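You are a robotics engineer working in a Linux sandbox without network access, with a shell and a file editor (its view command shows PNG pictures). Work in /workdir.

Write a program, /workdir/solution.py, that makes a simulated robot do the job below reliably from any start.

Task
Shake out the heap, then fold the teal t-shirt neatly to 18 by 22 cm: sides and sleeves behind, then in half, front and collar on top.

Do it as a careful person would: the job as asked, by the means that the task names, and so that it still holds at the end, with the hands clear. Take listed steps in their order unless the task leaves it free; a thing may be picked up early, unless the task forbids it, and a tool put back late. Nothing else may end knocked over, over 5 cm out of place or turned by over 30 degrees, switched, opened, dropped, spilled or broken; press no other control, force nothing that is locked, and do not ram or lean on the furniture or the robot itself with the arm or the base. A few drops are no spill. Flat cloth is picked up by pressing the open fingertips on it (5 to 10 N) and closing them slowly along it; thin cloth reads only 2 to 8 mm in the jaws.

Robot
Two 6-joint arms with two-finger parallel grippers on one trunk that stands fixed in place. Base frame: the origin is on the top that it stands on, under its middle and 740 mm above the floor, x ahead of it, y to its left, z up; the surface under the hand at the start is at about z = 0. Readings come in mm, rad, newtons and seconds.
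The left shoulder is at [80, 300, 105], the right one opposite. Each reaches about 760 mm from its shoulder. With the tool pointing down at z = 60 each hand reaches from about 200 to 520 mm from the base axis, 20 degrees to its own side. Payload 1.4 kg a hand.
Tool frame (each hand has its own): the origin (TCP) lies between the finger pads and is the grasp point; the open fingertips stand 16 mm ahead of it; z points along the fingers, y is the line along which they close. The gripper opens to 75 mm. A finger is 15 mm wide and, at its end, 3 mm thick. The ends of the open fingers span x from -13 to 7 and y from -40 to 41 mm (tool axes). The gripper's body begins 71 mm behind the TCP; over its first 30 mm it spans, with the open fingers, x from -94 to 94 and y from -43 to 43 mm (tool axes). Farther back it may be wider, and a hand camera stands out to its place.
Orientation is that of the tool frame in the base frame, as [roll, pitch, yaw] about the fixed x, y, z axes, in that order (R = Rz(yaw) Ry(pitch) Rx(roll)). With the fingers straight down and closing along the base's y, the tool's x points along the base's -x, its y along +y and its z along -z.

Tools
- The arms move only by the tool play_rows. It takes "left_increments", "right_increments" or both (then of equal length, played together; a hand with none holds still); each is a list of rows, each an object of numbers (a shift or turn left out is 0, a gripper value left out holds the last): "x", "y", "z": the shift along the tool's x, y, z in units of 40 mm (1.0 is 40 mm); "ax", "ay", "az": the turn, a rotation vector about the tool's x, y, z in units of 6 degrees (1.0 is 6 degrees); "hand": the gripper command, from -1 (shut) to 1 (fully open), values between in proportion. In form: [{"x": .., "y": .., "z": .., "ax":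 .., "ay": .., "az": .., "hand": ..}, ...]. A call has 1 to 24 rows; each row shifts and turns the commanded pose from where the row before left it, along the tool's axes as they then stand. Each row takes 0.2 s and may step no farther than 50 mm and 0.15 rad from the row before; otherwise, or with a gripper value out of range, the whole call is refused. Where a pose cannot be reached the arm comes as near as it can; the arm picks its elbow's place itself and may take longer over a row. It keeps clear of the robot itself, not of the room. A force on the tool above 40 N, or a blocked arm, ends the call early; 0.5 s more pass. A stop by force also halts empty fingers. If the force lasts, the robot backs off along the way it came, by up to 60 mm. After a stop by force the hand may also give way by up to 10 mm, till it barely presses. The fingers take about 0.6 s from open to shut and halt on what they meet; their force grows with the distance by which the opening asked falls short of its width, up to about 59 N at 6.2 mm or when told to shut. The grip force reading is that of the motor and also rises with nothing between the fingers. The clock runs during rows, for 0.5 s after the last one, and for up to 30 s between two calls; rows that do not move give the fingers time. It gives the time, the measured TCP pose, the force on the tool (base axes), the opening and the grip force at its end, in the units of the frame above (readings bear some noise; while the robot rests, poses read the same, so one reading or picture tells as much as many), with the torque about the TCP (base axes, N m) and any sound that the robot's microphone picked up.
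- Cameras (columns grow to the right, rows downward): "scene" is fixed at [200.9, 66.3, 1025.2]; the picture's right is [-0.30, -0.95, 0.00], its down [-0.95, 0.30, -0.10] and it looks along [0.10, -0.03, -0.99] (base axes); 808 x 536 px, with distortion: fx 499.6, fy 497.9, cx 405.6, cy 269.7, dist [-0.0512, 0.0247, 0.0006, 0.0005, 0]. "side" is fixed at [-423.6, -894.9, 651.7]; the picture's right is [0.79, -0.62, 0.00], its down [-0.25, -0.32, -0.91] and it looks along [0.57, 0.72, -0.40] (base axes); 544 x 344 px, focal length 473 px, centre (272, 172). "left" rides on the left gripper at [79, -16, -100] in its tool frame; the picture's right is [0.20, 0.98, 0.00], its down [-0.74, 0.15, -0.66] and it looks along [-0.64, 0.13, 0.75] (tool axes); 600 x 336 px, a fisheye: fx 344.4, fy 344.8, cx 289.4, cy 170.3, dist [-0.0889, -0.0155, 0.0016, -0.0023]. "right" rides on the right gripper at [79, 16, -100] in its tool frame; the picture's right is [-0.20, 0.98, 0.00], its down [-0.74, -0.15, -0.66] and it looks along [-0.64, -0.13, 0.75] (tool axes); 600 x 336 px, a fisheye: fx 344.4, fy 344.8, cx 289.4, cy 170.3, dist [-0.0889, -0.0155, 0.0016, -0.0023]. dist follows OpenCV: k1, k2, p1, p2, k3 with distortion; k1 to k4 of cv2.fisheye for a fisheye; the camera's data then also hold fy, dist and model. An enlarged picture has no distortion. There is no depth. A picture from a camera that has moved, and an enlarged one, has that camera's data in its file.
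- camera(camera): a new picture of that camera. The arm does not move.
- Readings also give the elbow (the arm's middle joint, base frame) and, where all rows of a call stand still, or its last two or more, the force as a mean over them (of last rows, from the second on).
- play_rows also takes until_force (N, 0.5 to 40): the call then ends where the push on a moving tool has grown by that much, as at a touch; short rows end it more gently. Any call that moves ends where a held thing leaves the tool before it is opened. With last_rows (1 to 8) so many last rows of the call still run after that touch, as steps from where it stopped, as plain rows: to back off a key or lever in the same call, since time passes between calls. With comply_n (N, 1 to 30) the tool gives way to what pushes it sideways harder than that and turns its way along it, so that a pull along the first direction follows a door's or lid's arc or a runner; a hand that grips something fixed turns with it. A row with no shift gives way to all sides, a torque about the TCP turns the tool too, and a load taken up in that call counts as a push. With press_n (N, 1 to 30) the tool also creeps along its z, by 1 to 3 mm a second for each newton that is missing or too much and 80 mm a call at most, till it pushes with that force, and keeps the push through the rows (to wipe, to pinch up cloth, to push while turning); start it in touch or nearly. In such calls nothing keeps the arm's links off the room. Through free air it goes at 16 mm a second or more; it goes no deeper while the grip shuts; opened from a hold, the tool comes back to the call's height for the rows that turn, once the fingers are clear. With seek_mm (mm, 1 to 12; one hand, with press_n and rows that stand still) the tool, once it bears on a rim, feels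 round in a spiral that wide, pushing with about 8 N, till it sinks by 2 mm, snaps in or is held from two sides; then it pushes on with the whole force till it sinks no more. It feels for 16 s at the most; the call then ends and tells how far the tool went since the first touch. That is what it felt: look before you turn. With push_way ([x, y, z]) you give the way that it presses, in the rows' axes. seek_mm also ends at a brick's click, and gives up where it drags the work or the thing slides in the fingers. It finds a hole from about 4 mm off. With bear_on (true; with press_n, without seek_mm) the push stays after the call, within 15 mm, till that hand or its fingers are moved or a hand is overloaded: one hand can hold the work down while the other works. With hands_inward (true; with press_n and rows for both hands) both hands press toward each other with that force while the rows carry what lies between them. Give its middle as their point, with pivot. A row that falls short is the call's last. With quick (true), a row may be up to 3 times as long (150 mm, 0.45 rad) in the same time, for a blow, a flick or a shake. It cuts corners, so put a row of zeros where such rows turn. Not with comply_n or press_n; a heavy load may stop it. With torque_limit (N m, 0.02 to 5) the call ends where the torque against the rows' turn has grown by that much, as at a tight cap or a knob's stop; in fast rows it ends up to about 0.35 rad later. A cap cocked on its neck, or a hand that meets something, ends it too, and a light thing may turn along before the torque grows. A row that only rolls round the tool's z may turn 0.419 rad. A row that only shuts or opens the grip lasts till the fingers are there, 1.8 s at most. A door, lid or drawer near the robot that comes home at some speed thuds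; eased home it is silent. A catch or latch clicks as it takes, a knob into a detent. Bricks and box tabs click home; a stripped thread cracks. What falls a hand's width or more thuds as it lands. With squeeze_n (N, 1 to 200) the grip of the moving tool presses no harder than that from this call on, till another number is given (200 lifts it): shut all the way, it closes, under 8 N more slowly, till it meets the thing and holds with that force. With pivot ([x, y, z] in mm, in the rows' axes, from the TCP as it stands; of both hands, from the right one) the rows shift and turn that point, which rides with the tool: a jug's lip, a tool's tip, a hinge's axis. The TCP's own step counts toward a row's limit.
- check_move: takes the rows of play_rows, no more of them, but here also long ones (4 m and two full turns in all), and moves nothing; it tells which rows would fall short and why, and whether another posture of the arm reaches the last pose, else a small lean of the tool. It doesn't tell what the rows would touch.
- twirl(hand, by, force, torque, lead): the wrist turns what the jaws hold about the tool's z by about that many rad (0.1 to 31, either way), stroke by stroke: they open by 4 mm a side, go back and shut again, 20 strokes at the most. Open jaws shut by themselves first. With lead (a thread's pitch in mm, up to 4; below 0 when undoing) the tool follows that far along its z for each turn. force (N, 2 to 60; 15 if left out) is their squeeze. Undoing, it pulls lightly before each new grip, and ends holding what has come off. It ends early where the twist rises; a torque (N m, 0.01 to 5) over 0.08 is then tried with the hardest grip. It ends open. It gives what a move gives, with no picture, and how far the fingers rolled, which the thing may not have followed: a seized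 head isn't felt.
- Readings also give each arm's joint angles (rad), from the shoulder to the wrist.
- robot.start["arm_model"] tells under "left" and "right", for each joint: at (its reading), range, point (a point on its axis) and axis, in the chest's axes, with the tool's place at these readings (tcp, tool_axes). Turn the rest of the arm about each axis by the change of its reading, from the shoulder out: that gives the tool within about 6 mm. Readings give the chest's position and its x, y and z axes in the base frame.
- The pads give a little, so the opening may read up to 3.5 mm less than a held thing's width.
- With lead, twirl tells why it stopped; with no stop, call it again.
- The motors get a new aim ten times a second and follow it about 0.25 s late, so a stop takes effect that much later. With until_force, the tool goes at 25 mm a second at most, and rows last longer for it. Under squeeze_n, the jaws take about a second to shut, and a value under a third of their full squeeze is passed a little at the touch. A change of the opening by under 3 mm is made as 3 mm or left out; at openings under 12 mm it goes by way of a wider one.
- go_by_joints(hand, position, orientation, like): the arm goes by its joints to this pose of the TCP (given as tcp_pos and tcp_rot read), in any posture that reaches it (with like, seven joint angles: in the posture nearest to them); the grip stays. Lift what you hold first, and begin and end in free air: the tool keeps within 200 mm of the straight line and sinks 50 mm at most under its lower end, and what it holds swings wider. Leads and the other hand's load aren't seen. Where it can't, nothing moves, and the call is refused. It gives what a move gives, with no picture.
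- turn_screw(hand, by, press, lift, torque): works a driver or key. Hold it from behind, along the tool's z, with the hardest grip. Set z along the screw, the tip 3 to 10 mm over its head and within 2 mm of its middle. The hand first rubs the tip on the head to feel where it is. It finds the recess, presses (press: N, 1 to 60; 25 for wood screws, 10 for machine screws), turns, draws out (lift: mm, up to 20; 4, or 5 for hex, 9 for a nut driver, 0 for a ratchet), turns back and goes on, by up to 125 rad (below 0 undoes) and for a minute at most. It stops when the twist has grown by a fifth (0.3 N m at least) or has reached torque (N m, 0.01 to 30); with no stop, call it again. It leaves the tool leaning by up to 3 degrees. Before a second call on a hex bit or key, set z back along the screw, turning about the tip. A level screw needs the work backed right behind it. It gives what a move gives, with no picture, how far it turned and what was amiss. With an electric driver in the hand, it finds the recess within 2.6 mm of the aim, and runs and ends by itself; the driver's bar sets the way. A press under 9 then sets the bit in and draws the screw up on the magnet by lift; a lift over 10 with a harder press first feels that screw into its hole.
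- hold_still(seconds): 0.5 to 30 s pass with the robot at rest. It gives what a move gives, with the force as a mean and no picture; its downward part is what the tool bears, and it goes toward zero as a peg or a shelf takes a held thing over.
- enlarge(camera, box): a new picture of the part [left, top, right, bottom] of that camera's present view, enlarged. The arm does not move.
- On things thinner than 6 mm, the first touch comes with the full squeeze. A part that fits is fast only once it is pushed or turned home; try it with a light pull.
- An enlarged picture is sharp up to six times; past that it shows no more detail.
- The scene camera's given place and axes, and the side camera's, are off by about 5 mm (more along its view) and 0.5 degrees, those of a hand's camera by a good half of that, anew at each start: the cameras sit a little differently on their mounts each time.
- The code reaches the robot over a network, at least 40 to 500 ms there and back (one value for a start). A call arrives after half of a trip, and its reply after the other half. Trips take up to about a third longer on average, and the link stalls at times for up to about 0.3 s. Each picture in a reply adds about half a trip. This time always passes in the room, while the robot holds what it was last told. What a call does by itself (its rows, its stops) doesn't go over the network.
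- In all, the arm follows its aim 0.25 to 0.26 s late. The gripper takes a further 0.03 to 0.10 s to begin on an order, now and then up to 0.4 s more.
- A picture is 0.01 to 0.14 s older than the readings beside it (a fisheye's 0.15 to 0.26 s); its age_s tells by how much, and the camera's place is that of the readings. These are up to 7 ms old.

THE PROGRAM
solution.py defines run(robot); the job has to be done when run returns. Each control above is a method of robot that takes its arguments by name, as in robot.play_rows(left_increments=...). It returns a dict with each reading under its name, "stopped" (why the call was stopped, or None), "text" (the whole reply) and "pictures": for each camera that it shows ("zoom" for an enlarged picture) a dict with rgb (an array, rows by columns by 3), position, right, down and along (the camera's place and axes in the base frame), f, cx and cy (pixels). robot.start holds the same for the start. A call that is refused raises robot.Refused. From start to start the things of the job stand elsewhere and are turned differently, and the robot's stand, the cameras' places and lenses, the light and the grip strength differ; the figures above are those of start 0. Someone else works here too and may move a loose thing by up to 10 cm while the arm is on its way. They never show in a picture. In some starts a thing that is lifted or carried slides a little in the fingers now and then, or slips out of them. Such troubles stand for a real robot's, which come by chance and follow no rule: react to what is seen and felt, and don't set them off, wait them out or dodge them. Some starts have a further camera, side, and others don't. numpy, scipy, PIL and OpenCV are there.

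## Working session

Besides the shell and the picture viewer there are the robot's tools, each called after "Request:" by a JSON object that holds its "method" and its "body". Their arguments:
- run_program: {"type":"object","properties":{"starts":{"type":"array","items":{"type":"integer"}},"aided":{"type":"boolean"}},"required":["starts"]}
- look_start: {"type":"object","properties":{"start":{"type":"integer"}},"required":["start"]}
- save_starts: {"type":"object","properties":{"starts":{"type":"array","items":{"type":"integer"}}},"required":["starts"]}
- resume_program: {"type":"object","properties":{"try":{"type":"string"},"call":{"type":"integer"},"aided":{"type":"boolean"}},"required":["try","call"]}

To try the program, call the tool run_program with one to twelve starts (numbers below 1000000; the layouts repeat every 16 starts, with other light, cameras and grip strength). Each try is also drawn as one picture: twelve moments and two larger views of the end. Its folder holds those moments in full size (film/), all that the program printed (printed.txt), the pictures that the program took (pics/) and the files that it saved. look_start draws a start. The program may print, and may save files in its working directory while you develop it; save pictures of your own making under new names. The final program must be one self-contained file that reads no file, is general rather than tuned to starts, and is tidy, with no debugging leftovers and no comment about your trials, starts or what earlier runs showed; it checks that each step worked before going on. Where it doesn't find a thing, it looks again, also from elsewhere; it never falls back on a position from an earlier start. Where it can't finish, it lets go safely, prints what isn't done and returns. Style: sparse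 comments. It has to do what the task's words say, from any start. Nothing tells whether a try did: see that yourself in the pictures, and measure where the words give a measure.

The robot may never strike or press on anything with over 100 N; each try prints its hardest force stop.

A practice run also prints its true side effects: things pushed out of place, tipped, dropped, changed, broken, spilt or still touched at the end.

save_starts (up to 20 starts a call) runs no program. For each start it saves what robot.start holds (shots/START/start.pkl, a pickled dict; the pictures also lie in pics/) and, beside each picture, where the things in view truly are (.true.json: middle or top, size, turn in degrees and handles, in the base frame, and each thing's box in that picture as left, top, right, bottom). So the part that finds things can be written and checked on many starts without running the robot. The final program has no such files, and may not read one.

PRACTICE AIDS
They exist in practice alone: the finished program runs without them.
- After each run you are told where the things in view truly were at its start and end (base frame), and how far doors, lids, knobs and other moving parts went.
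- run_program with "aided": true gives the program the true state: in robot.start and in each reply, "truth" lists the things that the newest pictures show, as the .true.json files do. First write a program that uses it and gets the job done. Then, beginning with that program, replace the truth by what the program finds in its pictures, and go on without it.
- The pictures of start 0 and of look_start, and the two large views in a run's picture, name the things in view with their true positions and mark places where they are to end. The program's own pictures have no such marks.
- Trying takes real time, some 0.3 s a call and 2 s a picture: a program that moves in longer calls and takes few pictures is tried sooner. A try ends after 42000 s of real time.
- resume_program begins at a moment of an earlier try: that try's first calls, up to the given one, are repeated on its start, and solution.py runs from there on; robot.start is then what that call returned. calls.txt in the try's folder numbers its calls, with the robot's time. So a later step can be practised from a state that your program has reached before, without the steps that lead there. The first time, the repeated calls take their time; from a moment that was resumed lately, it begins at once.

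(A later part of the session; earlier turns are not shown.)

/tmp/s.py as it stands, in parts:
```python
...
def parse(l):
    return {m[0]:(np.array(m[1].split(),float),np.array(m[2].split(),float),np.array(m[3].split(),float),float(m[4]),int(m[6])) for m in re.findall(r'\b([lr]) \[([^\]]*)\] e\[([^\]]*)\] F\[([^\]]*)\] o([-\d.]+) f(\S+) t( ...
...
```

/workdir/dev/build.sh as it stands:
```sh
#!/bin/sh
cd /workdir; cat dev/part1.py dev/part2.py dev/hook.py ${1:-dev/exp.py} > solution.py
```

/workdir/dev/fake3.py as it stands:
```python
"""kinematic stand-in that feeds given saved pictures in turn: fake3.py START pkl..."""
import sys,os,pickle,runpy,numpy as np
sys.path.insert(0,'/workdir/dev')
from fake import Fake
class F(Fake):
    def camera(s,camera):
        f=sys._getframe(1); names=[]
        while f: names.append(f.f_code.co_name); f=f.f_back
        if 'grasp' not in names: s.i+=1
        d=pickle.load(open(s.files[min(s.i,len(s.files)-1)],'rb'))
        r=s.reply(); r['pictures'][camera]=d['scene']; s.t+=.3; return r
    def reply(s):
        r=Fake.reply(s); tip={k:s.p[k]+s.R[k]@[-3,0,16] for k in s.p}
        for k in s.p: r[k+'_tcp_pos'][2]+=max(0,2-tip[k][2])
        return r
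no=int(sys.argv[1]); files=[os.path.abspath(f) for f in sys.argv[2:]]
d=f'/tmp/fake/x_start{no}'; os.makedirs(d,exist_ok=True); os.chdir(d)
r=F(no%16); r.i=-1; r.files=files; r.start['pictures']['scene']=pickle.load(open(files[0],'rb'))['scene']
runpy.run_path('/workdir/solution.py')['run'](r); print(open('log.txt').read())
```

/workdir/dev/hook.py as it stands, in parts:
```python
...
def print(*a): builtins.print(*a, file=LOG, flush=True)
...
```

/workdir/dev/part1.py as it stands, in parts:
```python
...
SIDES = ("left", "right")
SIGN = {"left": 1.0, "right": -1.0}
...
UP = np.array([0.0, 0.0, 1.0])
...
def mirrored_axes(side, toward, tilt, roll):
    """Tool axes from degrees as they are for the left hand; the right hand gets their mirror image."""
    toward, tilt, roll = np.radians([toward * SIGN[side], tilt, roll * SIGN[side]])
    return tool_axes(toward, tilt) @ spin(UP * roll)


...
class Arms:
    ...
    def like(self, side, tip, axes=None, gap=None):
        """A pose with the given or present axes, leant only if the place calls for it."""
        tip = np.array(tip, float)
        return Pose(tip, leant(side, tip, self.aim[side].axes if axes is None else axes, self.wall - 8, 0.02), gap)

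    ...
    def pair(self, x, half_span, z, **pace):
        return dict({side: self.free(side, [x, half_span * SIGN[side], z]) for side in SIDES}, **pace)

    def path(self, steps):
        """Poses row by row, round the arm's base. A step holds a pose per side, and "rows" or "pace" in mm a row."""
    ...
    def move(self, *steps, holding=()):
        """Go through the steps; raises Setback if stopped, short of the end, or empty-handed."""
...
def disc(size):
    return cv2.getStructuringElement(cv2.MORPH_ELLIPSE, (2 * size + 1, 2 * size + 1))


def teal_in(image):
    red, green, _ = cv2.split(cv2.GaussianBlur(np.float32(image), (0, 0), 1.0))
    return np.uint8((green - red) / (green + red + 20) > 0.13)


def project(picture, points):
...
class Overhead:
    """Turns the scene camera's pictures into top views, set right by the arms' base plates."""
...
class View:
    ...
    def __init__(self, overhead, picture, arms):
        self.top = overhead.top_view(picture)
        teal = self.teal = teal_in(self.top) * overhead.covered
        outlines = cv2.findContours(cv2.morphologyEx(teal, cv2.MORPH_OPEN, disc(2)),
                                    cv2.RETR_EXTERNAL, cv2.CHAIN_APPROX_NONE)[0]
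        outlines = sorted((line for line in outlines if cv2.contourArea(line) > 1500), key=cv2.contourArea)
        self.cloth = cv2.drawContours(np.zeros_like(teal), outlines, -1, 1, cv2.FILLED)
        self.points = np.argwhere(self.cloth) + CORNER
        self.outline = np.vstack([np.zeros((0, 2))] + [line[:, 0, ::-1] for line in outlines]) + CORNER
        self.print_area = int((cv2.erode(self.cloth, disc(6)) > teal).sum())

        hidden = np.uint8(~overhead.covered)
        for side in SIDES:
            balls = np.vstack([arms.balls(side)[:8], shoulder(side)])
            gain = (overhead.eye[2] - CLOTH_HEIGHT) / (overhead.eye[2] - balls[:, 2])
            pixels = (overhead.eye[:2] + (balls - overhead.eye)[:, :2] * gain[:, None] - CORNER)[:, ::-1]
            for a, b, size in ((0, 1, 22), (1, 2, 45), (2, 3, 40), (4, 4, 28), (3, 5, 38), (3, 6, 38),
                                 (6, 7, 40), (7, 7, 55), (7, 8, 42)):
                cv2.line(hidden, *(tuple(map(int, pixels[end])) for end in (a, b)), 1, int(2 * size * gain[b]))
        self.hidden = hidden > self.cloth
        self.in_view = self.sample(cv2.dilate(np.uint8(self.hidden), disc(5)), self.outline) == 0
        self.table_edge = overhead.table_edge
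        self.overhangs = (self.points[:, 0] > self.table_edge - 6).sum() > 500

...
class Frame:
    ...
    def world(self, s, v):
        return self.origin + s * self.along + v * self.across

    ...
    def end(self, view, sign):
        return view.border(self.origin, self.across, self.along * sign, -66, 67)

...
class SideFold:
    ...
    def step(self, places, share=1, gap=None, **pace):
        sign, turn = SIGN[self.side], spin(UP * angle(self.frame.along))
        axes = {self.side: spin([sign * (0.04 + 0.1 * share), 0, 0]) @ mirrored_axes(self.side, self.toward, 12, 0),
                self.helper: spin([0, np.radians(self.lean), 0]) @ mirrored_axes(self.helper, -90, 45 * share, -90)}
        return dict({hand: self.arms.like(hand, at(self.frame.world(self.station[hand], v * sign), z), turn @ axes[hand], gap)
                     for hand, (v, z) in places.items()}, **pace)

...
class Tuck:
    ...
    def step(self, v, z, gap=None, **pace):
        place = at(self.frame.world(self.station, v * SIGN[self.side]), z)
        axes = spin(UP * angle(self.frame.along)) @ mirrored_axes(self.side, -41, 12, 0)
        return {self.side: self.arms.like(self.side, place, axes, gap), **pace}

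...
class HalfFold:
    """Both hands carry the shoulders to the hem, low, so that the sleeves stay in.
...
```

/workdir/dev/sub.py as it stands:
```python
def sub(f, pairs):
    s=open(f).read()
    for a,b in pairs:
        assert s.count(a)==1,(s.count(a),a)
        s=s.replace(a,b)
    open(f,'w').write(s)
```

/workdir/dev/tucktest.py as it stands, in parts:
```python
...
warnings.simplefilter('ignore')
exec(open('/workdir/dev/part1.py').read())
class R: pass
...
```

```bash
cd /workdir; python3 dev/fake3.py 155 runs/040_start155/v0*.pkl runs/040_start155/v1*.pkl | grep -vE "side (left|right)" | grep -A16 "v17_take_strip" | cut -c1-200; cat dev/fake.py; python3 - <<'EOF'
import ast,re
src=open('/tmp/clean.py').read()
tree=ast.parse(src)
names=[n.name for n in ast.walk(tree) if isinstance(n,(ast.FunctionDef,ast.ClassDef))]+[t.id for n in tree.body if isinstance(n,ast.Assign) for x in n.targets for t in ast.walk(x) if isinstance(t,ast.Name)]
print('unused',[n for n in names if len(re.findall(r'\b'+n+r'\b',src))<2])
for f in ast.walk(tree):
    if isinstance(f,ast.FunctionDef):
        st={n.id for n in ast.walk(f) if isinstance(n,ast.Name) and isinstance(n.ctx,ast.Store)}|{a.arg for a in f.args.args}; ld={n.id for n in ast.walk(f) if isinstance(n,ast.Name) and isinstance(n.ctx,ast.Load)}
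        if st-ld-{'_','self'}: print(f.name, st-ld-{'_','self'})
at={n.attr for n in ast.walk(tree) if isinstance(n,ast.Attribute) and isinstance(n.ctx,ast.Store)}-{n.attr for n in ast.walk(tree) if isinstance(n,ast.Attribute) and isinstance(n.ctx,ast.Load)}
print('attrs',at, len(src.splitlines()))
EOF
awk 'length>122' /tmp/clean.py
```

```text
#68    v17_take_strip area 71828 print 0 open 0.19 top 97.0 [[232, -120, 2], [216, -62, 1], [179, -13, 1], [303, -108, 1], [248, -57, 61]]
frame [60.54 16.59] [ 1.   -0.03] 433.5571755892317
    pinch left [473.07  59.46] closing 49 fingers [ 0.42 -0.36 -0.83]
    pinch right [466.92 -70.41] closing 127 fingers [ 0.44  0.34 -0.83]
#69 [104.7|4] grasp l [473  59  60] e[0 0 0] F[0 0 0] o36.0 f0 t0 | r [467 -70  60] e[0 0 0] F[0 0 0] o36.0 f0 t-0
#71 [106.3|4] grasp l [473  59   2] e[0 0 9] F[0 0 0] o36.0 f0 t0 | r [467 -70   2] e[0 0 9] F[0 0 0] o36.0 f0 t-0
#72 [107.4|4] grasp l [473  59   2] e[ 0  0 19] F[0 0 0] o4 f0 t0 | r [467 -70   2] e[ 0  0 19] F[0 0 0] o4 f0 t-0
#73 [110.3|4] fold_in_half l [481  59  92] e[0 0 0] F[0 0 0] o4 f0 t0 | r [475 -71  92] e[0 0 0] F[0 0 0] o4 f0 t-0
#74    v18_fold_in_half area 68942 print 0 open 0.19 top 97.0 [[232, -120, 2], [216, -62, 1], [179, -13, 1], [303, -108, 1], [248, -57, 61]]
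frame [87.81 13.46] [ 1.   -0.03] 444.8102694474158
   halffold ((-70, 26, 8), -10) {'left': array([406.,  59.]), 'right': array([403., -71.])}
#76 [114.5|4] fold_in_half l [114  75  18] e[0 0 0] F[0 0 0] o4 f0 t8 | r [112 -63  18] e[0 0 0] F[0 0 0] o4 f0 t-8
#77 [115.4|4] withdraw l [114  75  18] e[0 0 0] F[0 0 0] o22.0 f0 t8 | r [112 -63  18] e[0 0 0] F[0 0 0] o22.0 f0 t-8
#78 [116.5|4] withdraw l [92 76 15] e[0 0 0] F[0 0 0] o22.0 f0 t8 | r [ 90 -62  15] e[0 0 0] F[0 0 0] o22.0 f0 t-8
#79 [118.0|4] withdraw l [94 98 85] e[0 0 0] F[0 0 0] o22.0 f0 t0 | r [ 92 -84  85] e[0 0 0] F[0 0 0] o22.0 f0 t0
#80 [119.5|4] withdraw l [230 220 120] e[0 0 0] F[0 0 0] o22.0 f0 t-0 | r [ 230 -220  120] e[0 0 0] F[0 0 0] o22.0 f0 t0
#81 [121.4|4] let_go l [290 410 165] e[0 0 0] F[0 0 0] o75.0 f0 t-0 | r [ 290 -410  165] e[0 0 0] F[0 0 0] o75.0 f0 t0
"""kinematic stand-in: catches coding errors and unreachable rows before a slow run"""
import sys,os,pickle,runpy,numpy as np,tempfile,json
sys.path.insert(0,'/workdir/dev')
from lib0 import ik,Rot
class Fake:
    class Refused(Exception): pass
    def __init__(s,no):
        s.start=pickle.load(open(f'/workdir/shots/{no}/start.pkl','rb')); s.tr=json.load(open(f'/workdir/shots/{no}/pics/000_scene.true.json'))['things']; s.start['truth']=s.tr
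        s.p={k:np.array(s.start[k+'_tcp_pos']) for k in('left','right')}; s.R={k:Rot.from_euler('xyz',s.start[k+'_tcp_rot']).as_matrix() for k in s.p}; s.t=0; s.g={k:75 for k in s.p}
    def reply(s):
        r={'stopped':None,'text':'clock','clock':s.t,'pictures':{},'truth':s.tr}
        for k in s.p: r.update({k+'_tcp_pos':list(s.p[k]),k+'_tcp_rot':list(Rot.from_matrix(s.R[k]).as_euler('xyz')),k+'_force':[0,0,0],k+'_opening':s.g[k],k+'_finger_force':0,k+'_joint angles':[0]*7})
        return r
    def play_rows(s,quick=False,**kw):
        for k in s.p:
            rows=kw.get(k+'_increments')
            if not rows: continue
            assert len(rows)<=24; n=len(rows)
            for row in rows:
                d=np.array([row.get(a,0) for a in 'xyz'])*40; w=np.radians(6)*np.array([row.get(a,0) for a in('ax','ay','az')])
                f=3 if quick else 1
                assert np.linalg.norm(d)<=50*f and np.linalg.norm(w)<=0.15*f,(d,w); assert abs(row.get('hand',0))<=1
                s.p[k]=s.p[k]+s.R[k]@d; s.R[k]=s.R[k]@Rot.from_rotvec(w).as_matrix()
                if 'hand' in row: s.g[k]=max(0 if os.environ.get('MISS')==k and 83<s.t<87 else 4,(row['hand']+1)*37.5)
                m,q,pt=ik(k,s.p[k],s.R[k])
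                if m<0: print('   FAKE unreachable',k,np.round(s.p[k]),np.round(q,2),round(m,2))
        s.t+=0.2*n+0.7; return s.reply()
    def check_move(s,**kw):
        assert all(len(v)<=24 for v in kw.values() if isinstance(v,list)); return s.reply()
    def go_by_joints(s,hand,position,orientation,like): s.p[hand]=np.array(position); s.R[hand]=Rot.from_euler('xyz',orientation).as_matrix(); return s.reply()
    def hold_still(s,seconds): s.t+=seconds; return s.reply()
    def camera(s,camera): r=s.reply(); r['pictures'][camera]=s.start['pictures'][camera]; s.t+=.3; return r
    def enlarge(s,camera,box): r=s.reply(); r['pictures']['zoom']=s.start['pictures'][camera]; s.t+=.3; return r
if __name__=='__main__':
    for no in map(int,sys.argv[1:]):
        d=f'/tmp/fake/x_start{no}'; os.makedirs(d,exist_ok=True); os.chdir(d)
        runpy.run_path('/workdir/solution.py')['run'](Fake(no%16))
unused ['run']
attrs set() 1140
        return dict({hand: self.arms.like(hand, at(self.frame.world(self.station[hand], v * sign), z), turn @ axes[hand], gap)
        return [self.step({side: self.end[side] + (87, 62) for side in SIDES}, 0.8, pace=30), self.step(self.end, pace=20)]
                self.step({side: self.end[side] + (10, 22) for side in SIDES}, 0.9, pace=20), self.step(self.end, pace=20)]
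        clear = {side: self.arms.like(side, slid[side].tip + [2, 22 * SIGN[side], 70], mirrored_axes(side, -58, 27, 0), 22)
        return dict({side: self.arms.like(side, tip + by * UP, axes, gap) for side, (tip, axes, gap) in poses.items()}, **pace)
        arms.move(arms.pair(far - 30, half, 470, rows=4), arms.pair(far, half, 450, rows=2), arms.pair(far, half, 410, rows=2),
                  arms.pair(far - 40, half, 370, pace=35), arms.pair(300, half, 200, pace=45), end(near + 55, 40, pace=45),
        plans = (HalfFold(arms, frame, stations, posture, short) for short in (-10, 2, 14, 26) for posture in HalfFold.POSTURES)
            steps = [{side: arms.like(side, np.minimum(arms.aim[side].tip, [self.edge - 75, np.inf, 60])) for side in held}]
```

```bash
cd /workdir; cat > dev/e12.py <<'EOF'
import sys; sys.path.insert(0,'dev')
from sub import sub
sub('dev/part1.py',[
("""        return dict({hand: self.arms.like(hand, at(self.frame.world(self.station[hand], v * sign), z), turn @ axes[hand], gap)
                     for hand, (v, z) in places.items()}, **pace)
""","""        tips = {hand: at(self.frame.world(self.station[hand], v * sign), z) for hand, (v, z) in places.items()}
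        return dict({hand: self.arms.like(hand, tip, turn @ axes[hand], gap) for hand, tip in tips.items()}, **pace)
"""),
("""        return [self.step({side: self.end[side] + (87, 62) for side in SIDES}, 0.8, pace=30), self.step(self.end, pace=20)]
""","""        return [self.step({side: self.end[side] + (87, 62) for side in SIDES}, 0.8, pace=30),
                self.step(self.end, pace=20)]
"""),
("""                self.step({side: self.end[side] + (10, 22) for side in SIDES}, 0.9, pace=20), self.step(self.end, pace=20)]
""","""                self.step({side: self.end[side] + (10, 22) for side in SIDES}, 0.9, pace=20),
                self.step(self.end, pace=20)]
"""),
("""        clear = {side: self.arms.like(side, slid[side].tip + [2, 22 * SIGN[side], 70], mirrored_axes(side, -58, 27, 0), 22)
                 for side in SIDES}
""","""        clear = {side: self.arms.like(side, slid[side].tip + [2, 22 * SIGN[side], 70],
                                      mirrored_axes(side, -58, 27, 0), 22) for side in SIDES}
"""),
("""            for a, b, size in ((0, 1, 22), (1, 2, 45), (2, 3, 40), (4, 4, 28), (3, 5, 38), (3, 6, 38),
                                 (6, 7, 40),""","""            for a, b, size in ((0, 1, 22), (1, 2, 45), (2, 3, 40), (4, 4, 28), (3, 5, 38), (3, 6, 38),
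                               (6, 7, 40),"""),
])
sub('dev/part2.py',[
("""        return dict({side: self.arms.like(side, tip + by * UP, axes, gap) for side, (tip, axes, gap) in poses.items()}, **pace)
""","""        step = {side: self.arms.like(side, tip + by * UP, axes, gap) for side, (tip, axes, gap) in poses.items()}
        return dict(step, **pace)
"""),
("""        arms.move(arms.pair(far - 30, half, 470, rows=4), arms.pair(far, half, 450, rows=2), arms.pair(far, half, 410, rows=2),
                  arms.pair(far - 40, half, 370, pace=35), arms.pair(300, half, 200, pace=45), end(near + 55, 40, pace=45),
                  end(near, 10, pace=30), end(near, -2), holding=SIDES)
""","""        arms.move(arms.pair(far - 30, half, 470, rows=4), arms.pair(far, half, 450, rows=2),
                  arms.pair(far, half, 410, rows=2), arms.pair(far - 40, half, 370, pace=35),
                  arms.pair(300, half, 200, pace=45), end(near + 55, 40, pace=45), end(near, 10, pace=30),
                  end(near, -2), holding=SIDES)
"""),
("""        plans = (HalfFold(arms, frame, stations, posture, short) for short in (-10, 2, 14, 26) for posture in HalfFold.POSTURES)
""","""        plans = (HalfFold(arms, frame, stations, posture, short)
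                 for short in (-10, 2, 14, 26) for posture in HalfFold.POSTURES)
"""),
("""            steps = [{side: arms.like(side, np.minimum(arms.aim[side].tip, [self.edge - 75, np.inf, 60])) for side in held}]
""","""            bounds = [self.edge - 75, np.inf, 60]
            steps = [{side: arms.like(side, np.minimum(arms.aim[side].tip, bounds)) for side in held}]
"""),
])
EOF
python3 dev/e12.py; sed -i 's/83<s.t<87/float(os.environ.get("T0",83))<s.t<float(os.environ.get("T1",87))/' dev/fake.py; sh dev/build.sh; MISS=left T0=105 T1=110 python3 dev/fake3.py 155 runs/040_start155/v0*.pkl runs/040_start155/v1*.pkl | grep -vE "side (left|right)" > /tmp/o.txt; grep -A22 "v17_take_strip" /tmp/o.txt | cut -c1-200; grep -cE "Traceback|FAKE" /tmp/o.txt; cp dev/part1.py dev/part1_v11.py; cp dev/part2.py dev/part2_v11.py; cat dev/part1.py dev/part2.py > solution.py; python3 -c "import solution"; grep -nE "truth|open\(|pickle|imwrite" solution.py; tail -22 solution.py
```

```text
#68    v17_take_strip area 71828 print 0 open 0.19 top 97.0 [[232, -120, 2], [216, -62, 1], [179, -13, 1], [303, -108, 1], [248, -57, 61]]
frame [60.54 16.59] [ 1.   -0.03] 433.5571755892317
    pinch left [473.07  59.46] closing 49 fingers [ 0.42 -0.36 -0.83]
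    pinch right [466.92 -70.41] closing 127 fingers [ 0.44  0.34 -0.83]
#69 [104.7|4] grasp l [473  59  60] e[0 0 0] F[0 0 0] o36.0 f0 t0 | r [467 -70  60] e[0 0 0] F[0 0 0] o36.0 f0 t-0
#71 [106.3|4] grasp l [473  59   2] e[0 0 9] F[0 0 0] o36.0 f0 t0 | r [467 -70   2] e[0 0 9] F[0 0 0] o36.0 f0 t-0
#72 [107.4|4] grasp l [473  59   2] e[ 0  0 19] F[0 0 0] o0 f0 t0 | r [467 -70   2] e[ 0  0 19] F[0 0 0] o4 f0 t-0
#73 [109.1|4] grasp l [470  57   2] e[0 0 9] F[0 0 0] o36.0 f0 t4 | r [467 -70   3] e[0 0 0] F[0 0 0] o4 f0 t-0
#74 [110.2|4] grasp l [470  57   2] e[ 0  0 19] F[0 0 0] o0 f0 t4
#75 [111.9|4] grasp l [467  54   2] e[0 0 9] F[0 0 0] o36.0 f0 t1 | r [467 -70   3] e[0 0 0] F[0 0 0] o4 f0 t-0
#76 [113.0|4] grasp l [467  54   2] e[ 0  0 19] F[0 0 0] o4 f0 t1
#77 [115.9|4] fold_in_half l [481  53  92] e[0 0 0] F[0 0 0] o4 f0 t1 | r [481 -71  92] e[0 0 0] F[0 0 0] o4 f0 t-0
#78    v18_fold_in_half area 68942 print 0 open 0.19 top 97.0 [[232, -120, 2], [216, -62, 1], [179, -13, 1], [303, -108, 1], [248, -57, 61]]
frame [87.81 13.46] [ 1.   -0.03] 444.8102694474158
   halffold ((-70, 26, 8), -10) {'left': array([406.,  53.]), 'right': array([403., -71.])}
    ? arms apart (13, 'row', 17, 'balls', 5, 5)
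    ? arms apart (14, 'row', 15, 'balls', 5, 5)
#80 [120.1|4] fold_in_half l [114  69  18] e[0 0 0] F[0 0 0] o4 f0 t8 | r [112 -63  18] e[0 0 0] F[0 0 0] o4 f0 t-8
    ? arms apart (14, 'row', 0, 'balls', 5, 5)
#81 [121.0|4] withdraw l [114  69  18] e[0 0 0] F[0 0 0] o22.0 f0 t8 | r [112 -63  18] e[0 0 0] F[0 0 0] o22.0 f0 t-8
    ? arms apart (13, 'row', 0, 'balls', 5, 5)
#82 [122.1|4] withdraw l [92 70 15] e[0 0 0] F[0 0 0] o22.0 f0 t8 | r [ 90 -62  15] e[0 0 0] F[0 0 0] o22.0 f0 t-8
#83 [123.6|4] withdraw l [94 92 85] e[0 0 0] F[0 0 0] o22.0 f0 t0 | r [ 92 -84  85] e[0 0 0] F[0 0 0] o22.0 f0 t0
0
                arms.move(*({side: step[side] for side in held} for step in steps))
        with suppress(Setback):
            self.let_go(*SIDES)


def run(robot):
    job = Job(robot)
    stages = {"shaken out": job.shake_out, "folded at its sides": job.fold_sides, "folded in half": job.fold_in_half}
    for _ in range(4):
        done = 0
        try:
            for stage in stages.values():
                stage()
                done += 1
            print("The shirt is shaken out and folded.")
            return
        except Setback as trouble:
            print("setback:", trouble)
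            job.give_up_hold()
        if job.arms.state["clock"] > LAST_BEGINNING:
            break
    print(f"Not done: the shirt is not properly {', nor '.join(list(stages)[done:])}.")
```

Request:
{"method": "run_program", "body": {"starts": [298,299,300,301,302,303,304,305,306,307,308,309]}}

```text
start 298: the program ran to its end; ended at 162 s after 84 calls; force stops 0; side effects: none; picture: runs/041_start298/film.png
truly, at the start (base frame, mm): teal t-shirt middle [201.0, -148.0, 32.0], its own corners (two of the hem, then the upper outer ends) [[169.0, -168.0, 2.0], [195.0, -113.0, 1.0], [197.0, -53.0, 1.0], [231.0, -204.0, 1.0]], the middle of its top edge [222.0, -130.0, 61.0], 19% lying open; black diamond middle [210.0, -517.0, 17.0], turned -106.0 degrees; beige diamond middle [135.0, -517.0, 8.0], turned -68.0 degrees; gold diamond middle [210.0, -602.0, 13.0], turned -64.0 degrees; black diamond middle [135.0, -602.0, 17.0], turned -111.0 degrees; beige diamond middle [60.0, -517.0, 8.0], turned -94.0 degrees
truly, at the end (base frame, mm): teal t-shirt middle [209.0, -13.0, 15.0], its own corners (two of the hem, then the upper outer ends) [[90.0, -42.0, 18.0], [103.0, -3.0, 12.0], [241.0, 53.0, 22.0], [244.0, -39.0, 17.0]], the middle of its top edge [106.0, -16.0, 18.0], 24% lying open; black diamond middle [210.0, -517.0, 17.0], turned -106.0 degrees; beige diamond middle [135.0, -517.0, 8.0], turned -68.0 degrees; gold diamond middle [210.0, -602.0, 13.0], turned -64.0 degrees; black diamond middle [135.0, -602.0, 17.0], turned -111.0 degrees; beige diamond middle [60.0, -517.0, 8.0], turned -94.0 degrees; beige diamond middle [60.0, -602.0, 8.0], turned -70.0 degrees
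The shirt is shaken out and folded.

start 299: the program ran to its end; ended at 166 s after 90 calls; force stops 0; side effects: none; picture: runs/041_start299/film.png
truly, at the start (base frame, mm): teal t-shirt middle [243.0, -85.0, 32.0], its own corners (two of the hem, then the upper outer ends) [[232.0, -120.0, 2.0], [216.0, -62.0, 1.0], [179.0, -13.0, 1.0], [303.0, -108.0, 1.0]], the middle of its top edge [248.0, -57.0, 61.0], 19% lying open; black diamond middle [210.0, -517.0, 17.0], turned -106.0 degrees; gold diamond middle [210.0, -602.0, 13.0], turned -64.0 degrees; beige diamond middle [60.0, -517.0, 8.0], turned -94.0 degrees
truly, at the end (base frame, mm): teal t-shirt middle [182.0, 2.0, 15.0], its own corners (two of the hem, then the upper outer ends) [[59.0, -32.0, 13.0], [81.0, 30.0, 20.0], [187.0, 1.0, 5.0], [220.0, -54.0, 11.0]], the middle of its top edge [91.0, 35.0, 13.0], 27% lying open; black diamond middle [210.0, -517.0, 17.0], turned -106.0 degrees; beige diamond middle [135.0, -517.0, 8.0], turned -68.0 degrees; gold diamond middle [210.0, -602.0, 13.0], turned -64.0 degrees; black diamond middle [135.0, -602.0, 17.0], turned -111.0 degrees; beige diamond middle [60.0, -517.0, 8.0], turned -94.0 degrees; beige diamond middle [60.0, -602.0, 8.0], turned -70.0 degrees
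The shirt is shaken out and folded.

start 300: the program ran to its end; ended at 163 s after 83 calls; force stops 0; side effects: none; picture: runs/041_start300/film.png
truly, at the start (base frame, mm): teal t-shirt middle [296.0, -190.0, 32.0], its own corners (two of the hem, then the upper outer ends) [[263.0, -207.0, 2.0], [292.0, -155.0, 1.0], [298.0, -94.0, 1.0], [322.0, -247.0, 1.0]], the middle of its top edge [318.0, -172.0, 61.0], 19% lying open; black diamond middle [260.0, -567.0, 17.0], turned -106.0 degrees; gold diamond middle [260.0, -652.0, 13.0], turned -64.0 degrees
truly, at the end (base frame, mm): teal t-shirt middle [225.0, -7.0, 16.0], its own corners (two of the hem, then the upper outer ends) [[102.0, -7.0, 20.0], [104.0, 11.0, 31.0], [236.0, 32.0, 21.0], [269.0, -67.0, 9.0]], the middle of its top edge [137.0, -15.0, 22.0], 25% lying open; black diamond middle [260.0, -567.0, 17.0], turned -106.0 degrees; beige diamond middle [185.0, -567.0, 8.0], turned -68.0 degrees; beige diamond middle [110.0, -567.0, 8.0], turned -94.0 degrees; gold diamond middle [260.0, -652.0, 13.0], turned -64.0 degrees; black diamond middle [185.0, -652.0, 17.0], turned -111.0 degrees; beige diamond middle [110.0, -652.0, 8.0], turned -70.0 degrees
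The shirt is shaken out and folded.

start 301: the program ran to its end; ended at 318 s after 169 calls; force stops 0; side effects: none; picture: runs/041_start301/film.png
truly, at the start (base frame, mm): teal t-shirt middle [261.0, -135.0, 32.0], its own corners (two of the hem, then the upper outer ends) [[231.0, -157.0, 2.0], [251.0, -101.0, 1.0], [248.0, -40.0, 1.0], [296.0, -187.0, 1.0]], the middle of its top edge [280.0, -114.0, 61.0], 19% lying open; black diamond middle [260.0, -567.0, 17.0], turned -106.0 degrees; gold diamond middle [260.0, -652.0, 13.0], turned -64.0 degrees
truly, at the end (base frame, mm): teal t-shirt middle [209.0, 12.0, 15.0], its own corners (two of the hem, then the upper outer ends) [[93.0, -37.0, 11.0], [100.0, 27.0, 15.0], [219.0, 79.0, 13.0], [219.0, -39.0, 18.0]], the middle of its top edge [112.0, 5.0, 12.0], 27% lying open; black diamond middle [260.0, -567.0, 17.0], turned -106.0 degrees; beige diamond middle [185.0, -567.0, 8.0], turned -68.0 degrees; beige diamond middle [110.0, -567.0, 8.0], turned -94.0 degrees; gold diamond middle [260.0, -652.0, 13.0], turned -64.0 degrees; black diamond middle [185.0, -652.0, 17.0], turned -111.0 degrees; beige diamond middle [110.0, -652.0, 8.0], turned -70.0 degrees
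setback: it measures 20.0 by 21.7 cm, or is uneven
The shirt is shaken out and folded.

start 302: the program ran to its end; ended at 146 s after 87 calls; force stops 0; side effects: none; picture: runs/041_start302/film.png
truly, at the start (base frame, mm): teal t-shirt middle [281.0, -176.0, 32.0], its own corners (two of the hem, then the upper outer ends) [[247.0, -191.0, 2.0], [280.0, -140.0, 1.0], [290.0, -81.0, 1.0], [304.0, -235.0, 1.0]], the middle of its top edge [304.0, -160.0, 61.0], 19% lying open; black diamond middle [260.0, -567.0, 17.0], turned -106.0 degrees; beige diamond middle [185.0, -567.0, 8.0], turned -68.0 degrees; gold diamond middle [260.0, -652.0, 13.0], turned -64.0 degrees; beige diamond middle [110.0, -567.0, 8.0], turned -94.0 degrees
truly, at the end (base frame, mm): teal t-shirt middle [185.0, 0.0, 16.0], its own corners (two of the hem, then the upper outer ends) [[79.0, -5.0, 20.0], [96.0, 13.0, 18.0], [172.0, -3.0, 16.0], [213.0, -81.0, 16.0]], the middle of its top edge [86.0, 27.0, 12.0], 23% lying open; black diamond middle [260.0, -567.0, 17.0], turned -106.0 degrees; beige diamond middle [185.0, -567.0, 8.0], turned -68.0 degrees; beige diamond middle [110.0, -567.0, 8.0], turned -94.0 degrees; gold diamond middle [260.0, -652.0, 13.0], turned -64.0 degrees; black diamond middle [185.0, -652.0, 17.0], turned -111.0 degrees; beige diamond middle [110.0, -652.0, 8.0], turned -70.0 degrees
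The shirt is shaken out and folded.

start 303: the program ran to its end; ended at 149 s after 84 calls; force stops 0; side effects: none; picture: runs/041_start303/film.png
truly, at the start (base frame, mm): teal t-shirt middle [268.0, -243.0, 32.0], its own corners (two of the hem, then the upper outer ends) [[244.0, -272.0, 2.0], [252.0, -212.0, 1.0], [235.0, -154.0, 1.0], [315.0, -287.0, 1.0]], the middle of its top edge [282.0, -219.0, 61.0], 19% lying open; black diamond middle [260.0, -567.0, 17.0], turned -106.0 degrees; gold diamond middle [260.0, -652.0, 13.0], turned -64.0 degrees; beige diamond middle [110.0, -567.0, 8.0], turned -94.0 degrees; black diamond middle [185.0, -652.0, 17.0], turned -111.0 degrees
truly, at the end (base frame, mm): teal t-shirt middle [215.0, -23.0, 14.0], its own corners (two of the hem, then the upper outer ends) [[106.0, -28.0, 10.0], [111.0, 2.0, 13.0], [235.0, 8.0, 14.0], [241.0, -112.0, 3.0]], the middle of its top edge [116.0, -9.0, 11.0], 26% lying open; black diamond middle [260.0, -567.0, 17.0], turned -106.0 degrees; beige diamond middle [185.0, -567.0, 8.0], turned -68.0 degrees; beige diamond middle [110.0, -567.0, 8.0], turned -94.0 degrees; gold diamond middle [260.0, -652.0, 13.0], turned -64.0 degrees; black diamond middle [185.0, -652.0, 17.0], turned -111.0 degrees; beige diamond middle [110.0, -652.0, 8.0], turned -70.0 degrees
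The shirt is shaken out and folded.

start 304: the program ran to its end; ended at 148 s after 83 calls; force stops 0; side effects: none; picture: runs/041_start304/film.png
truly, at the start (base frame, mm): teal t-shirt middle [184.0, -113.0, 32.0], its own corners (two of the hem, then the upper outer ends) [[152.0, -132.0, 2.0], [178.0, -78.0, 1.0], [181.0, -18.0, 1.0], [213.0, -169.0, 1.0]], the middle of its top edge [205.0, -95.0, 61.0], 19% lying open; black diamond middle [210.0, -517.0, 17.0], turned -106.0 degrees; beige diamond middle [135.0, -517.0, 8.0], turned -68.0 degrees; beige diamond middle [60.0, -517.0, 8.0], turned -94.0 degrees
truly, at the end (base frame, mm): teal t-shirt middle [196.0, -1.0, 16.0], its own corners (two of the hem, then the upper outer ends) [[74.0, -4.0, 12.0], [96.0, 24.0, 19.0], [207.0, 33.0, 25.0], [222.0, -63.0, 16.0]], the middle of its top edge [106.0, 29.0, 23.0], 25% lying open; black diamond middle [210.0, -517.0, 17.0], turned -106.0 degrees; beige diamond middle [135.0, -517.0, 8.0], turned -68.0 degrees; gold diamond middle [210.0, -602.0, 13.0], turned -64.0 degrees; black diamond middle [135.0, -602.0, 17.0], turned -111.0 degrees; beige diamond middle [60.0, -517.0, 8.0], turned -94.0 degrees; beige diamond middle [60.0, -602.0, 8.0], turned -70.0 degrees
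The shirt is shaken out and folded.

start 305: the program ran to its end; ended at 445 s after 207 calls; force stops 0; side effects: none; picture: runs/041_start305/film.png
truly, at the start (base frame, mm): teal t-shirt middle [230.0, -332.0, 32.0], its own corners (two of the hem, then the upper outer ends) [[200.0, -353.0, 2.0], [222.0, -298.0, 1.0], [221.0, -237.0, 1.0], [264.0, -386.0, 1.0]], the middle of its top edge [250.0, -312.0, 61.0], 19% lying open; black diamond middle [260.0, -667.0, 17.0], turned -106.0 degrees
truly, at the end (base frame, mm): teal t-shirt middle [198.0, -6.0, 14.0], its own corners (two of the hem, then the upper outer ends) [[103.0, -5.0, 10.0], [93.0, 21.0, 14.0], [209.0, 27.0, 8.0], [191.0, -69.0, 9.0]], the middle of its top edge [99.0, 20.0, 18.0], 25% lying open; black diamond middle [260.0, -667.0, 17.0], turned -106.0 degrees; beige diamond middle [185.0, -667.0, 8.0], turned -68.0 degrees; beige diamond middle [110.0, -667.0, 8.0], turned -94.0 degrees; gold diamond middle [260.0, -752.0, 13.0], turned -64.0 degrees; black diamond middle [185.0, -752.0, 17.0], turned -111.0 degrees; beige diamond middle [110.0, -752.0, 8.0], turned -70.0 degrees
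setback: it measures 18.7 by 19.9 cm, or is uneven
The shirt is shaken out and folded.

start 306: the program ran to its end; ended at 561 s after 267 calls; force stops 0; side effects: none; picture: runs/041_start306/film.png
truly, at the start (base frame, mm): teal t-shirt middle [167.0, 102.0, 32.0], its own corners (two of the hem, then the upper outer ends) [[201.0, 117.0, 2.0], [168.0, 66.0, 1.0], [158.0, 7.0, 1.0], [144.0, 161.0, 1.0]], the middle of its top edge [144.0, 86.0, 61.0], 19% lying open; beige diamond middle [240.0, 517.0, 8.0], turned 86.0 degrees; beige diamond middle [240.0, 602.0, 8.0], turned 110.0 degrees; black diamond middle [90.0, 517.0, 17.0], turned 74.0 degrees; black diamond middle [165.0, 602.0, 17.0], turned 69.0 degrees; gold diamond middle [90.0, 602.0, 13.0], turned 116.0 degrees
truly, at the end (base frame, mm): teal t-shirt middle [258.0, -3.0, 18.0], its own corners (two of the hem, then the upper outer ends) [[244.0, 186.0, 2.0], [287.0, 150.0, 31.0], [240.0, -186.0, 22.0], [273.0, 40.0, 1.0]], the middle of its top edge [215.0, -129.0, 17.0], 31% lying open; beige diamond middle [240.0, 517.0, 8.0], turned 86.0 degrees; beige diamond middle [165.0, 517.0, 8.0], turned 112.0 degrees; beige diamond middle [240.0, 602.0, 8.0], turned 110.0 degrees; black diamond middle [90.0, 517.0, 17.0], turned 74.0 degrees; black diamond middle [165.0, 602.0, 17.0], turned 69.0 degrees
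setback: the left side is not folded straight
setback: too little of the shirt lies on the table
setback: too little of the shirt lies on the table
setback: the shirt could not be spread out
Not done: the shirt is not properly shaken out, nor folded at its sides, nor folded in half.

start 307: the program ran to its end; ended at 153 s after 82 calls; force stops 0; side effects: none; picture: runs/041_start307/film.png
truly, at the start (base frame, mm): teal t-shirt middle [181.0, -108.0, 32.0], its own corners (two of the hem, then the upper outer ends) [[152.0, -131.0, 2.0], [171.0, -74.0, 1.0], [165.0, -13.0, 1.0], [218.0, -159.0, 1.0]], the middle of its top edge [200.0, -87.0, 61.0], 19% lying open; black diamond middle [210.0, -517.0, 17.0], turned -106.0 degrees; black diamond middle [135.0, -602.0, 17.0], turned -111.0 degrees; beige diamond middle [60.0, -517.0, 8.0], turned -94.0 degrees
truly, at the end (base frame, mm): teal t-shirt middle [189.0, -20.0, 14.0], its own corners (two of the hem, then the upper outer ends) [[86.0, -25.0, 11.0], [97.0, 19.0, 16.0], [185.0, 30.0, 9.0], [221.0, -79.0, 9.0]], the middle of its top edge [89.0, 16.0, 19.0], 25% lying open; black diamond middle [210.0, -517.0, 17.0], turned -106.0 degrees; beige diamond middle [135.0, -517.0, 8.0], turned -68.0 degrees; gold diamond middle [210.0, -602.0, 13.0], turned -64.0 degrees; black diamond middle [135.0, -602.0, 17.0], turned -111.0 degrees; beige diamond middle [60.0, -517.0, 8.0], turned -94.0 degrees; beige diamond middle [60.0, -602.0, 8.0], turned -70.0 degrees
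The shirt is shaken out and folded.

start 308: the program ran to its end; ended at 137 s after 85 calls; force stops 0; side effects: none; picture: runs/041_start308/film.png
truly, at the start (base frame, mm): teal t-shirt middle [280.0, -130.0, 32.0], its own corners (two of the hem, then the upper outer ends) [[256.0, -158.0, 2.0], [264.0, -99.0, 1.0], [247.0, -41.0, 1.0], [327.0, -174.0, 1.0]], the middle of its top edge [294.0, -106.0, 61.0], 19% lying open; black diamond middle [260.0, -567.0, 17.0], turned -106.0 degrees; beige diamond middle [185.0, -567.0, 8.0], turned -68.0 degrees; gold diamond middle [260.0, -652.0, 13.0], turned -64.0 degrees; beige diamond middle [110.0, -567.0, 8.0], turned -94.0 degrees; black diamond middle [185.0, -652.0, 17.0], turned -111.0 degrees
truly, at the end (base frame, mm): teal t-shirt middle [187.0, -4.0, 16.0], its own corners (two of the hem, then the upper outer ends) [[61.0, 7.0, 16.0], [76.0, 25.0, 18.0], [195.0, 66.0, 24.0], [205.0, -55.0, 9.0]], the middle of its top edge [129.0, -5.0, 35.0], 25% lying open; black diamond middle [260.0, -567.0, 17.0], turned -106.0 degrees; beige diamond middle [185.0, -567.0, 8.0], turned -68.0 degrees; beige diamond middle [110.0, -567.0, 8.0], turned -94.0 degrees; gold diamond middle [260.0, -652.0, 13.0], turned -64.0 degrees; black diamond middle [185.0, -652.0, 17.0], turned -111.0 degrees; beige diamond middle [110.0, -652.0, 8.0], turned -70.0 degrees
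The shirt is shaken out and folded.

start 309: the program ran to its end; ended at 174 s after 83 calls; force stops 0; side effects: none; picture: runs/041_start309/film.png
truly, at the start (base frame, mm): teal t-shirt middle [147.0, -104.0, 32.0], its own corners (two of the hem, then the upper outer ends) [[129.0, -137.0, 2.0], [125.0, -77.0, 1.0], [96.0, -23.0, 1.0], [201.0, -137.0, 1.0]], the middle of its top edge [156.0, -78.0, 61.0], 19% lying open; black diamond middle [210.0, -517.0, 17.0], turned -106.0 degrees; beige diamond middle [135.0, -517.0, 8.0], turned -68.0 degrees; gold diamond middle [210.0, -602.0, 13.0], turned -64.0 degrees; black diamond middle [135.0, -602.0, 17.0], turned -111.0 degrees; beige diamond middle [60.0, -517.0, 8.0], turned -94.0 degrees
truly, at the end (base frame, mm): teal t-shirt middle [213.0, -19.0, 15.0], its own corners (two of the hem, then the upper outer ends) [[92.0, -34.0, 15.0], [104.0, 19.0, 20.0], [238.0, 26.0, 15.0], [238.0, -50.0, 9.0]], the middle of its top edge [118.0, -12.0, 16.0], 27% lying open; black diamond middle [210.0, -517.0, 17.0], turned -106.0 degrees; beige diamond middle [135.0, -517.0, 8.0], turned -68.0 degrees; gold diamond middle [210.0, -602.0, 13.0], turned -64.0 degrees; black diamond middle [135.0, -602.0, 17.0], turned -111.0 degrees; beige diamond middle [60.0, -517.0, 8.0], turned -94.0 degrees; beige diamond middle [60.0, -602.0, 8.0], turned -70.0 degrees
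The shirt is shaken out and folded.
```

```bash
cd /workdir; ls runs/041_start298 runs/041_start298/pics | head -70; cat runs/041_start298/pics/000_scene.json | head -50; head -20 runs/041_start298/calls.txt | cut -c1-200
```

```text
runs/041_start298:
calls.txt
film
film.png
pics
printed.txt
solution.py

runs/041_start298/pics:
000_left.json
000_left.png
000_right.json
000_right.png
000_scene.json
000_scene.png
000_side.json
000_side.png
002_scene.json
002_scene.png
004_scene.json
004_scene.png
010_scene.json
010_scene.png
019_scene.json
019_scene.png
029_scene.json
029_scene.png
031_scene.json
031_scene.png
042_scene.json
042_scene.png
044_scene.json
044_scene.png
046_scene.json
046_scene.png
054_scene.json
054_scene.png
057_scene.json
057_scene.png
058_scene.json
058_scene.png
061_scene.json
061_scene.png
065_scene.json
065_scene.png
068_scene.json
068_scene.png
071_scene.json
071_scene.png
075_scene.json
075_scene.png
077_scene.json
077_scene.png
078_scene.json
078_scene.png
079_scene.json
079_scene.png
080_scene.json
080_scene.png
082_scene.json
082_scene.png
086_scene.json
086_scene.png
096_scene.json
096_scene.png
{"position": [96.4, -86.5, 1015.8], "right": [0.5855, -0.8107, 0.0], "down": [-0.8057, -0.5819, -0.1107], "along": [0.0897, 0.0648, -0.9939], "f": 526.6, "cx": 405.6, "cy": 269.7, "fy": 524.8, "dist": [-0.0512, 0.0247, 0.0006, 0.0005, 0], "model": "radial", "age_s": 0.044}1 1.9 s play_rows
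2 2.1 s camera
3 5.8 s play_rows
4 6.0 s camera
5 7.6 s play_rows
6 10.1 s play_rows
7 15.0 s play_rows
8 18.3 s play_rows
9 18.5 s camera
10 20.9 s play_rows
11 22.3 s play_rows
12 23.6 s play_rows
13 25.5 s play_rows
14 30.1 s play_rows
15 33.4 s play_rows
16 33.5 s camera
17 35.6 s play_rows
18 37.0 s play_rows
19 42.9 s play_rows
20 45.7 s play_rows
```

```bash
cd /workdir; cat > dev/ends.py <<'EOF'
"""metric views of the last scene picture of clean runs: ends.py out.png cols rundir..."""
import sys,os,glob,json,warnings
exec(open('/workdir/dev/part1.py').read())
def load(f):
    p={k:(np.array(v) if isinstance(v,list) else v) for k,v in json.load(open(f[:-4]+'.json')).items()}
    p['rgb']=np.ascontiguousarray(cv2.imread(f)[...,::-1]); return p
def end(run,k=1.75,x0=40,x1=360,y=150,i=-1):
    fs=sorted(glob.glob(run+'/pics/*_scene.png')); got={}
    class O(Overhead):
        def set_up(s,p,shift,scale): got['c']=shift,scale; Overhead.set_up(s,p,shift,scale)
    ov=O(load(fs[0])); shift,scale=got['c']; pic=load(fs[i])
    X,Y=np.meshgrid(np.arange(x1,x0,-1/k),np.arange(y,-y,-1/k),indexing='ij')
    z=(X+1j*Y)*scale+shift; P=np.dstack([z.real,z.imag,np.full(X.shape,12.)])
    rgb=cv2.remap(pic['rgb'],project(pic,P),None,cv2.INTER_CUBIC); im=np.ascontiguousarray(rgb[...,::-1])
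    m=cv2.morphologyEx(teal_in(rgb),cv2.MORPH_OPEN,disc(3))
    c=max(cv2.findContours(m,cv2.RETR_EXTERNAL,cv2.CHAIN_APPROX_NONE)[0],key=cv2.contourArea)
    r=cv2.minAreaRect(c); w,l=sorted(np.array(r[1])/k); fill=cv2.contourArea(cv2.convexHull(c))/r[1][0]/r[1][1]
    cv2.polylines(im,[np.int32(cv2.boxPoints(r))],True,(0,0,255),1)
    t=f"{os.path.basename(run)[9:]}: {w:.0f} x {l:.0f}  fill {fill:.2f}"; print(t, os.path.basename(fs[i]))
    cv2.putText(im,t,(4,18),0,.6,(0,0,160),2); return im
if __name__=='__main__':
    ims=[end(f) for f in sys.argv[3:]]; c=int(sys.argv[2]); ims+=[ims[0]*0]*(-len(ims)%c)
    cv2.imwrite(sys.argv[1],np.vstack([np.hstack(ims[i:i+c]) for i in range(0,len(ims),c)]))
EOF
python3 dev/ends.py tmp.png 4 runs/041_*; for d in runs/041_*; do tail -2 $d/calls.txt | tr '\n' ' '; echo; done; cmp solution.py runs/041_start298/solution.py && echo same
```

```text
298: 178 x 210  fill 0.95 096_scene.png
299: 198 x 208  fill 0.94 105_scene.png
300: 178 x 216  fill 0.93 096_scene.png
301: 197 x 211  fill 0.95 187_scene.png
302: 165 x 214  fill 0.95 099_scene.png
303: 187 x 205  fill 0.95 097_scene.png
304: 175 x 219  fill 0.96 094_scene.png
305: 175 x 214  fill 0.95 228_scene.png
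306: 142 x 299  fill 0.68 288_scene.png
307: 182 x 213  fill 0.94 093_scene.png
308: 175 x 224  fill 0.94 096_scene.png
309: 183 x 213  fill 0.97 094_scene.png
83 162.0 s play_rows 84 162.2 s camera 
89 166.3 s play_rows 90 166.3 s camera 
82 162.4 s play_rows 83 162.6 s camera 
168 317.9 s play_rows 169 318.1 s camera 
86 145.9 s play_rows 87 146.0 s camera 
83 149.1 s play_rows 84 149.2 s camera 
82 148.0 s play_rows 83 148.1 s camera 
206 444.1 s play_rows 207 444.5 s camera 
266 558.0 s play_rows 267 560.8 s play_rows 
81 153.0 s play_rows 82 153.1 s camera 
84 136.4 s play_rows 85 136.5 s camera 
82 173.1 s play_rows 83 173.4 s camera 
same
```

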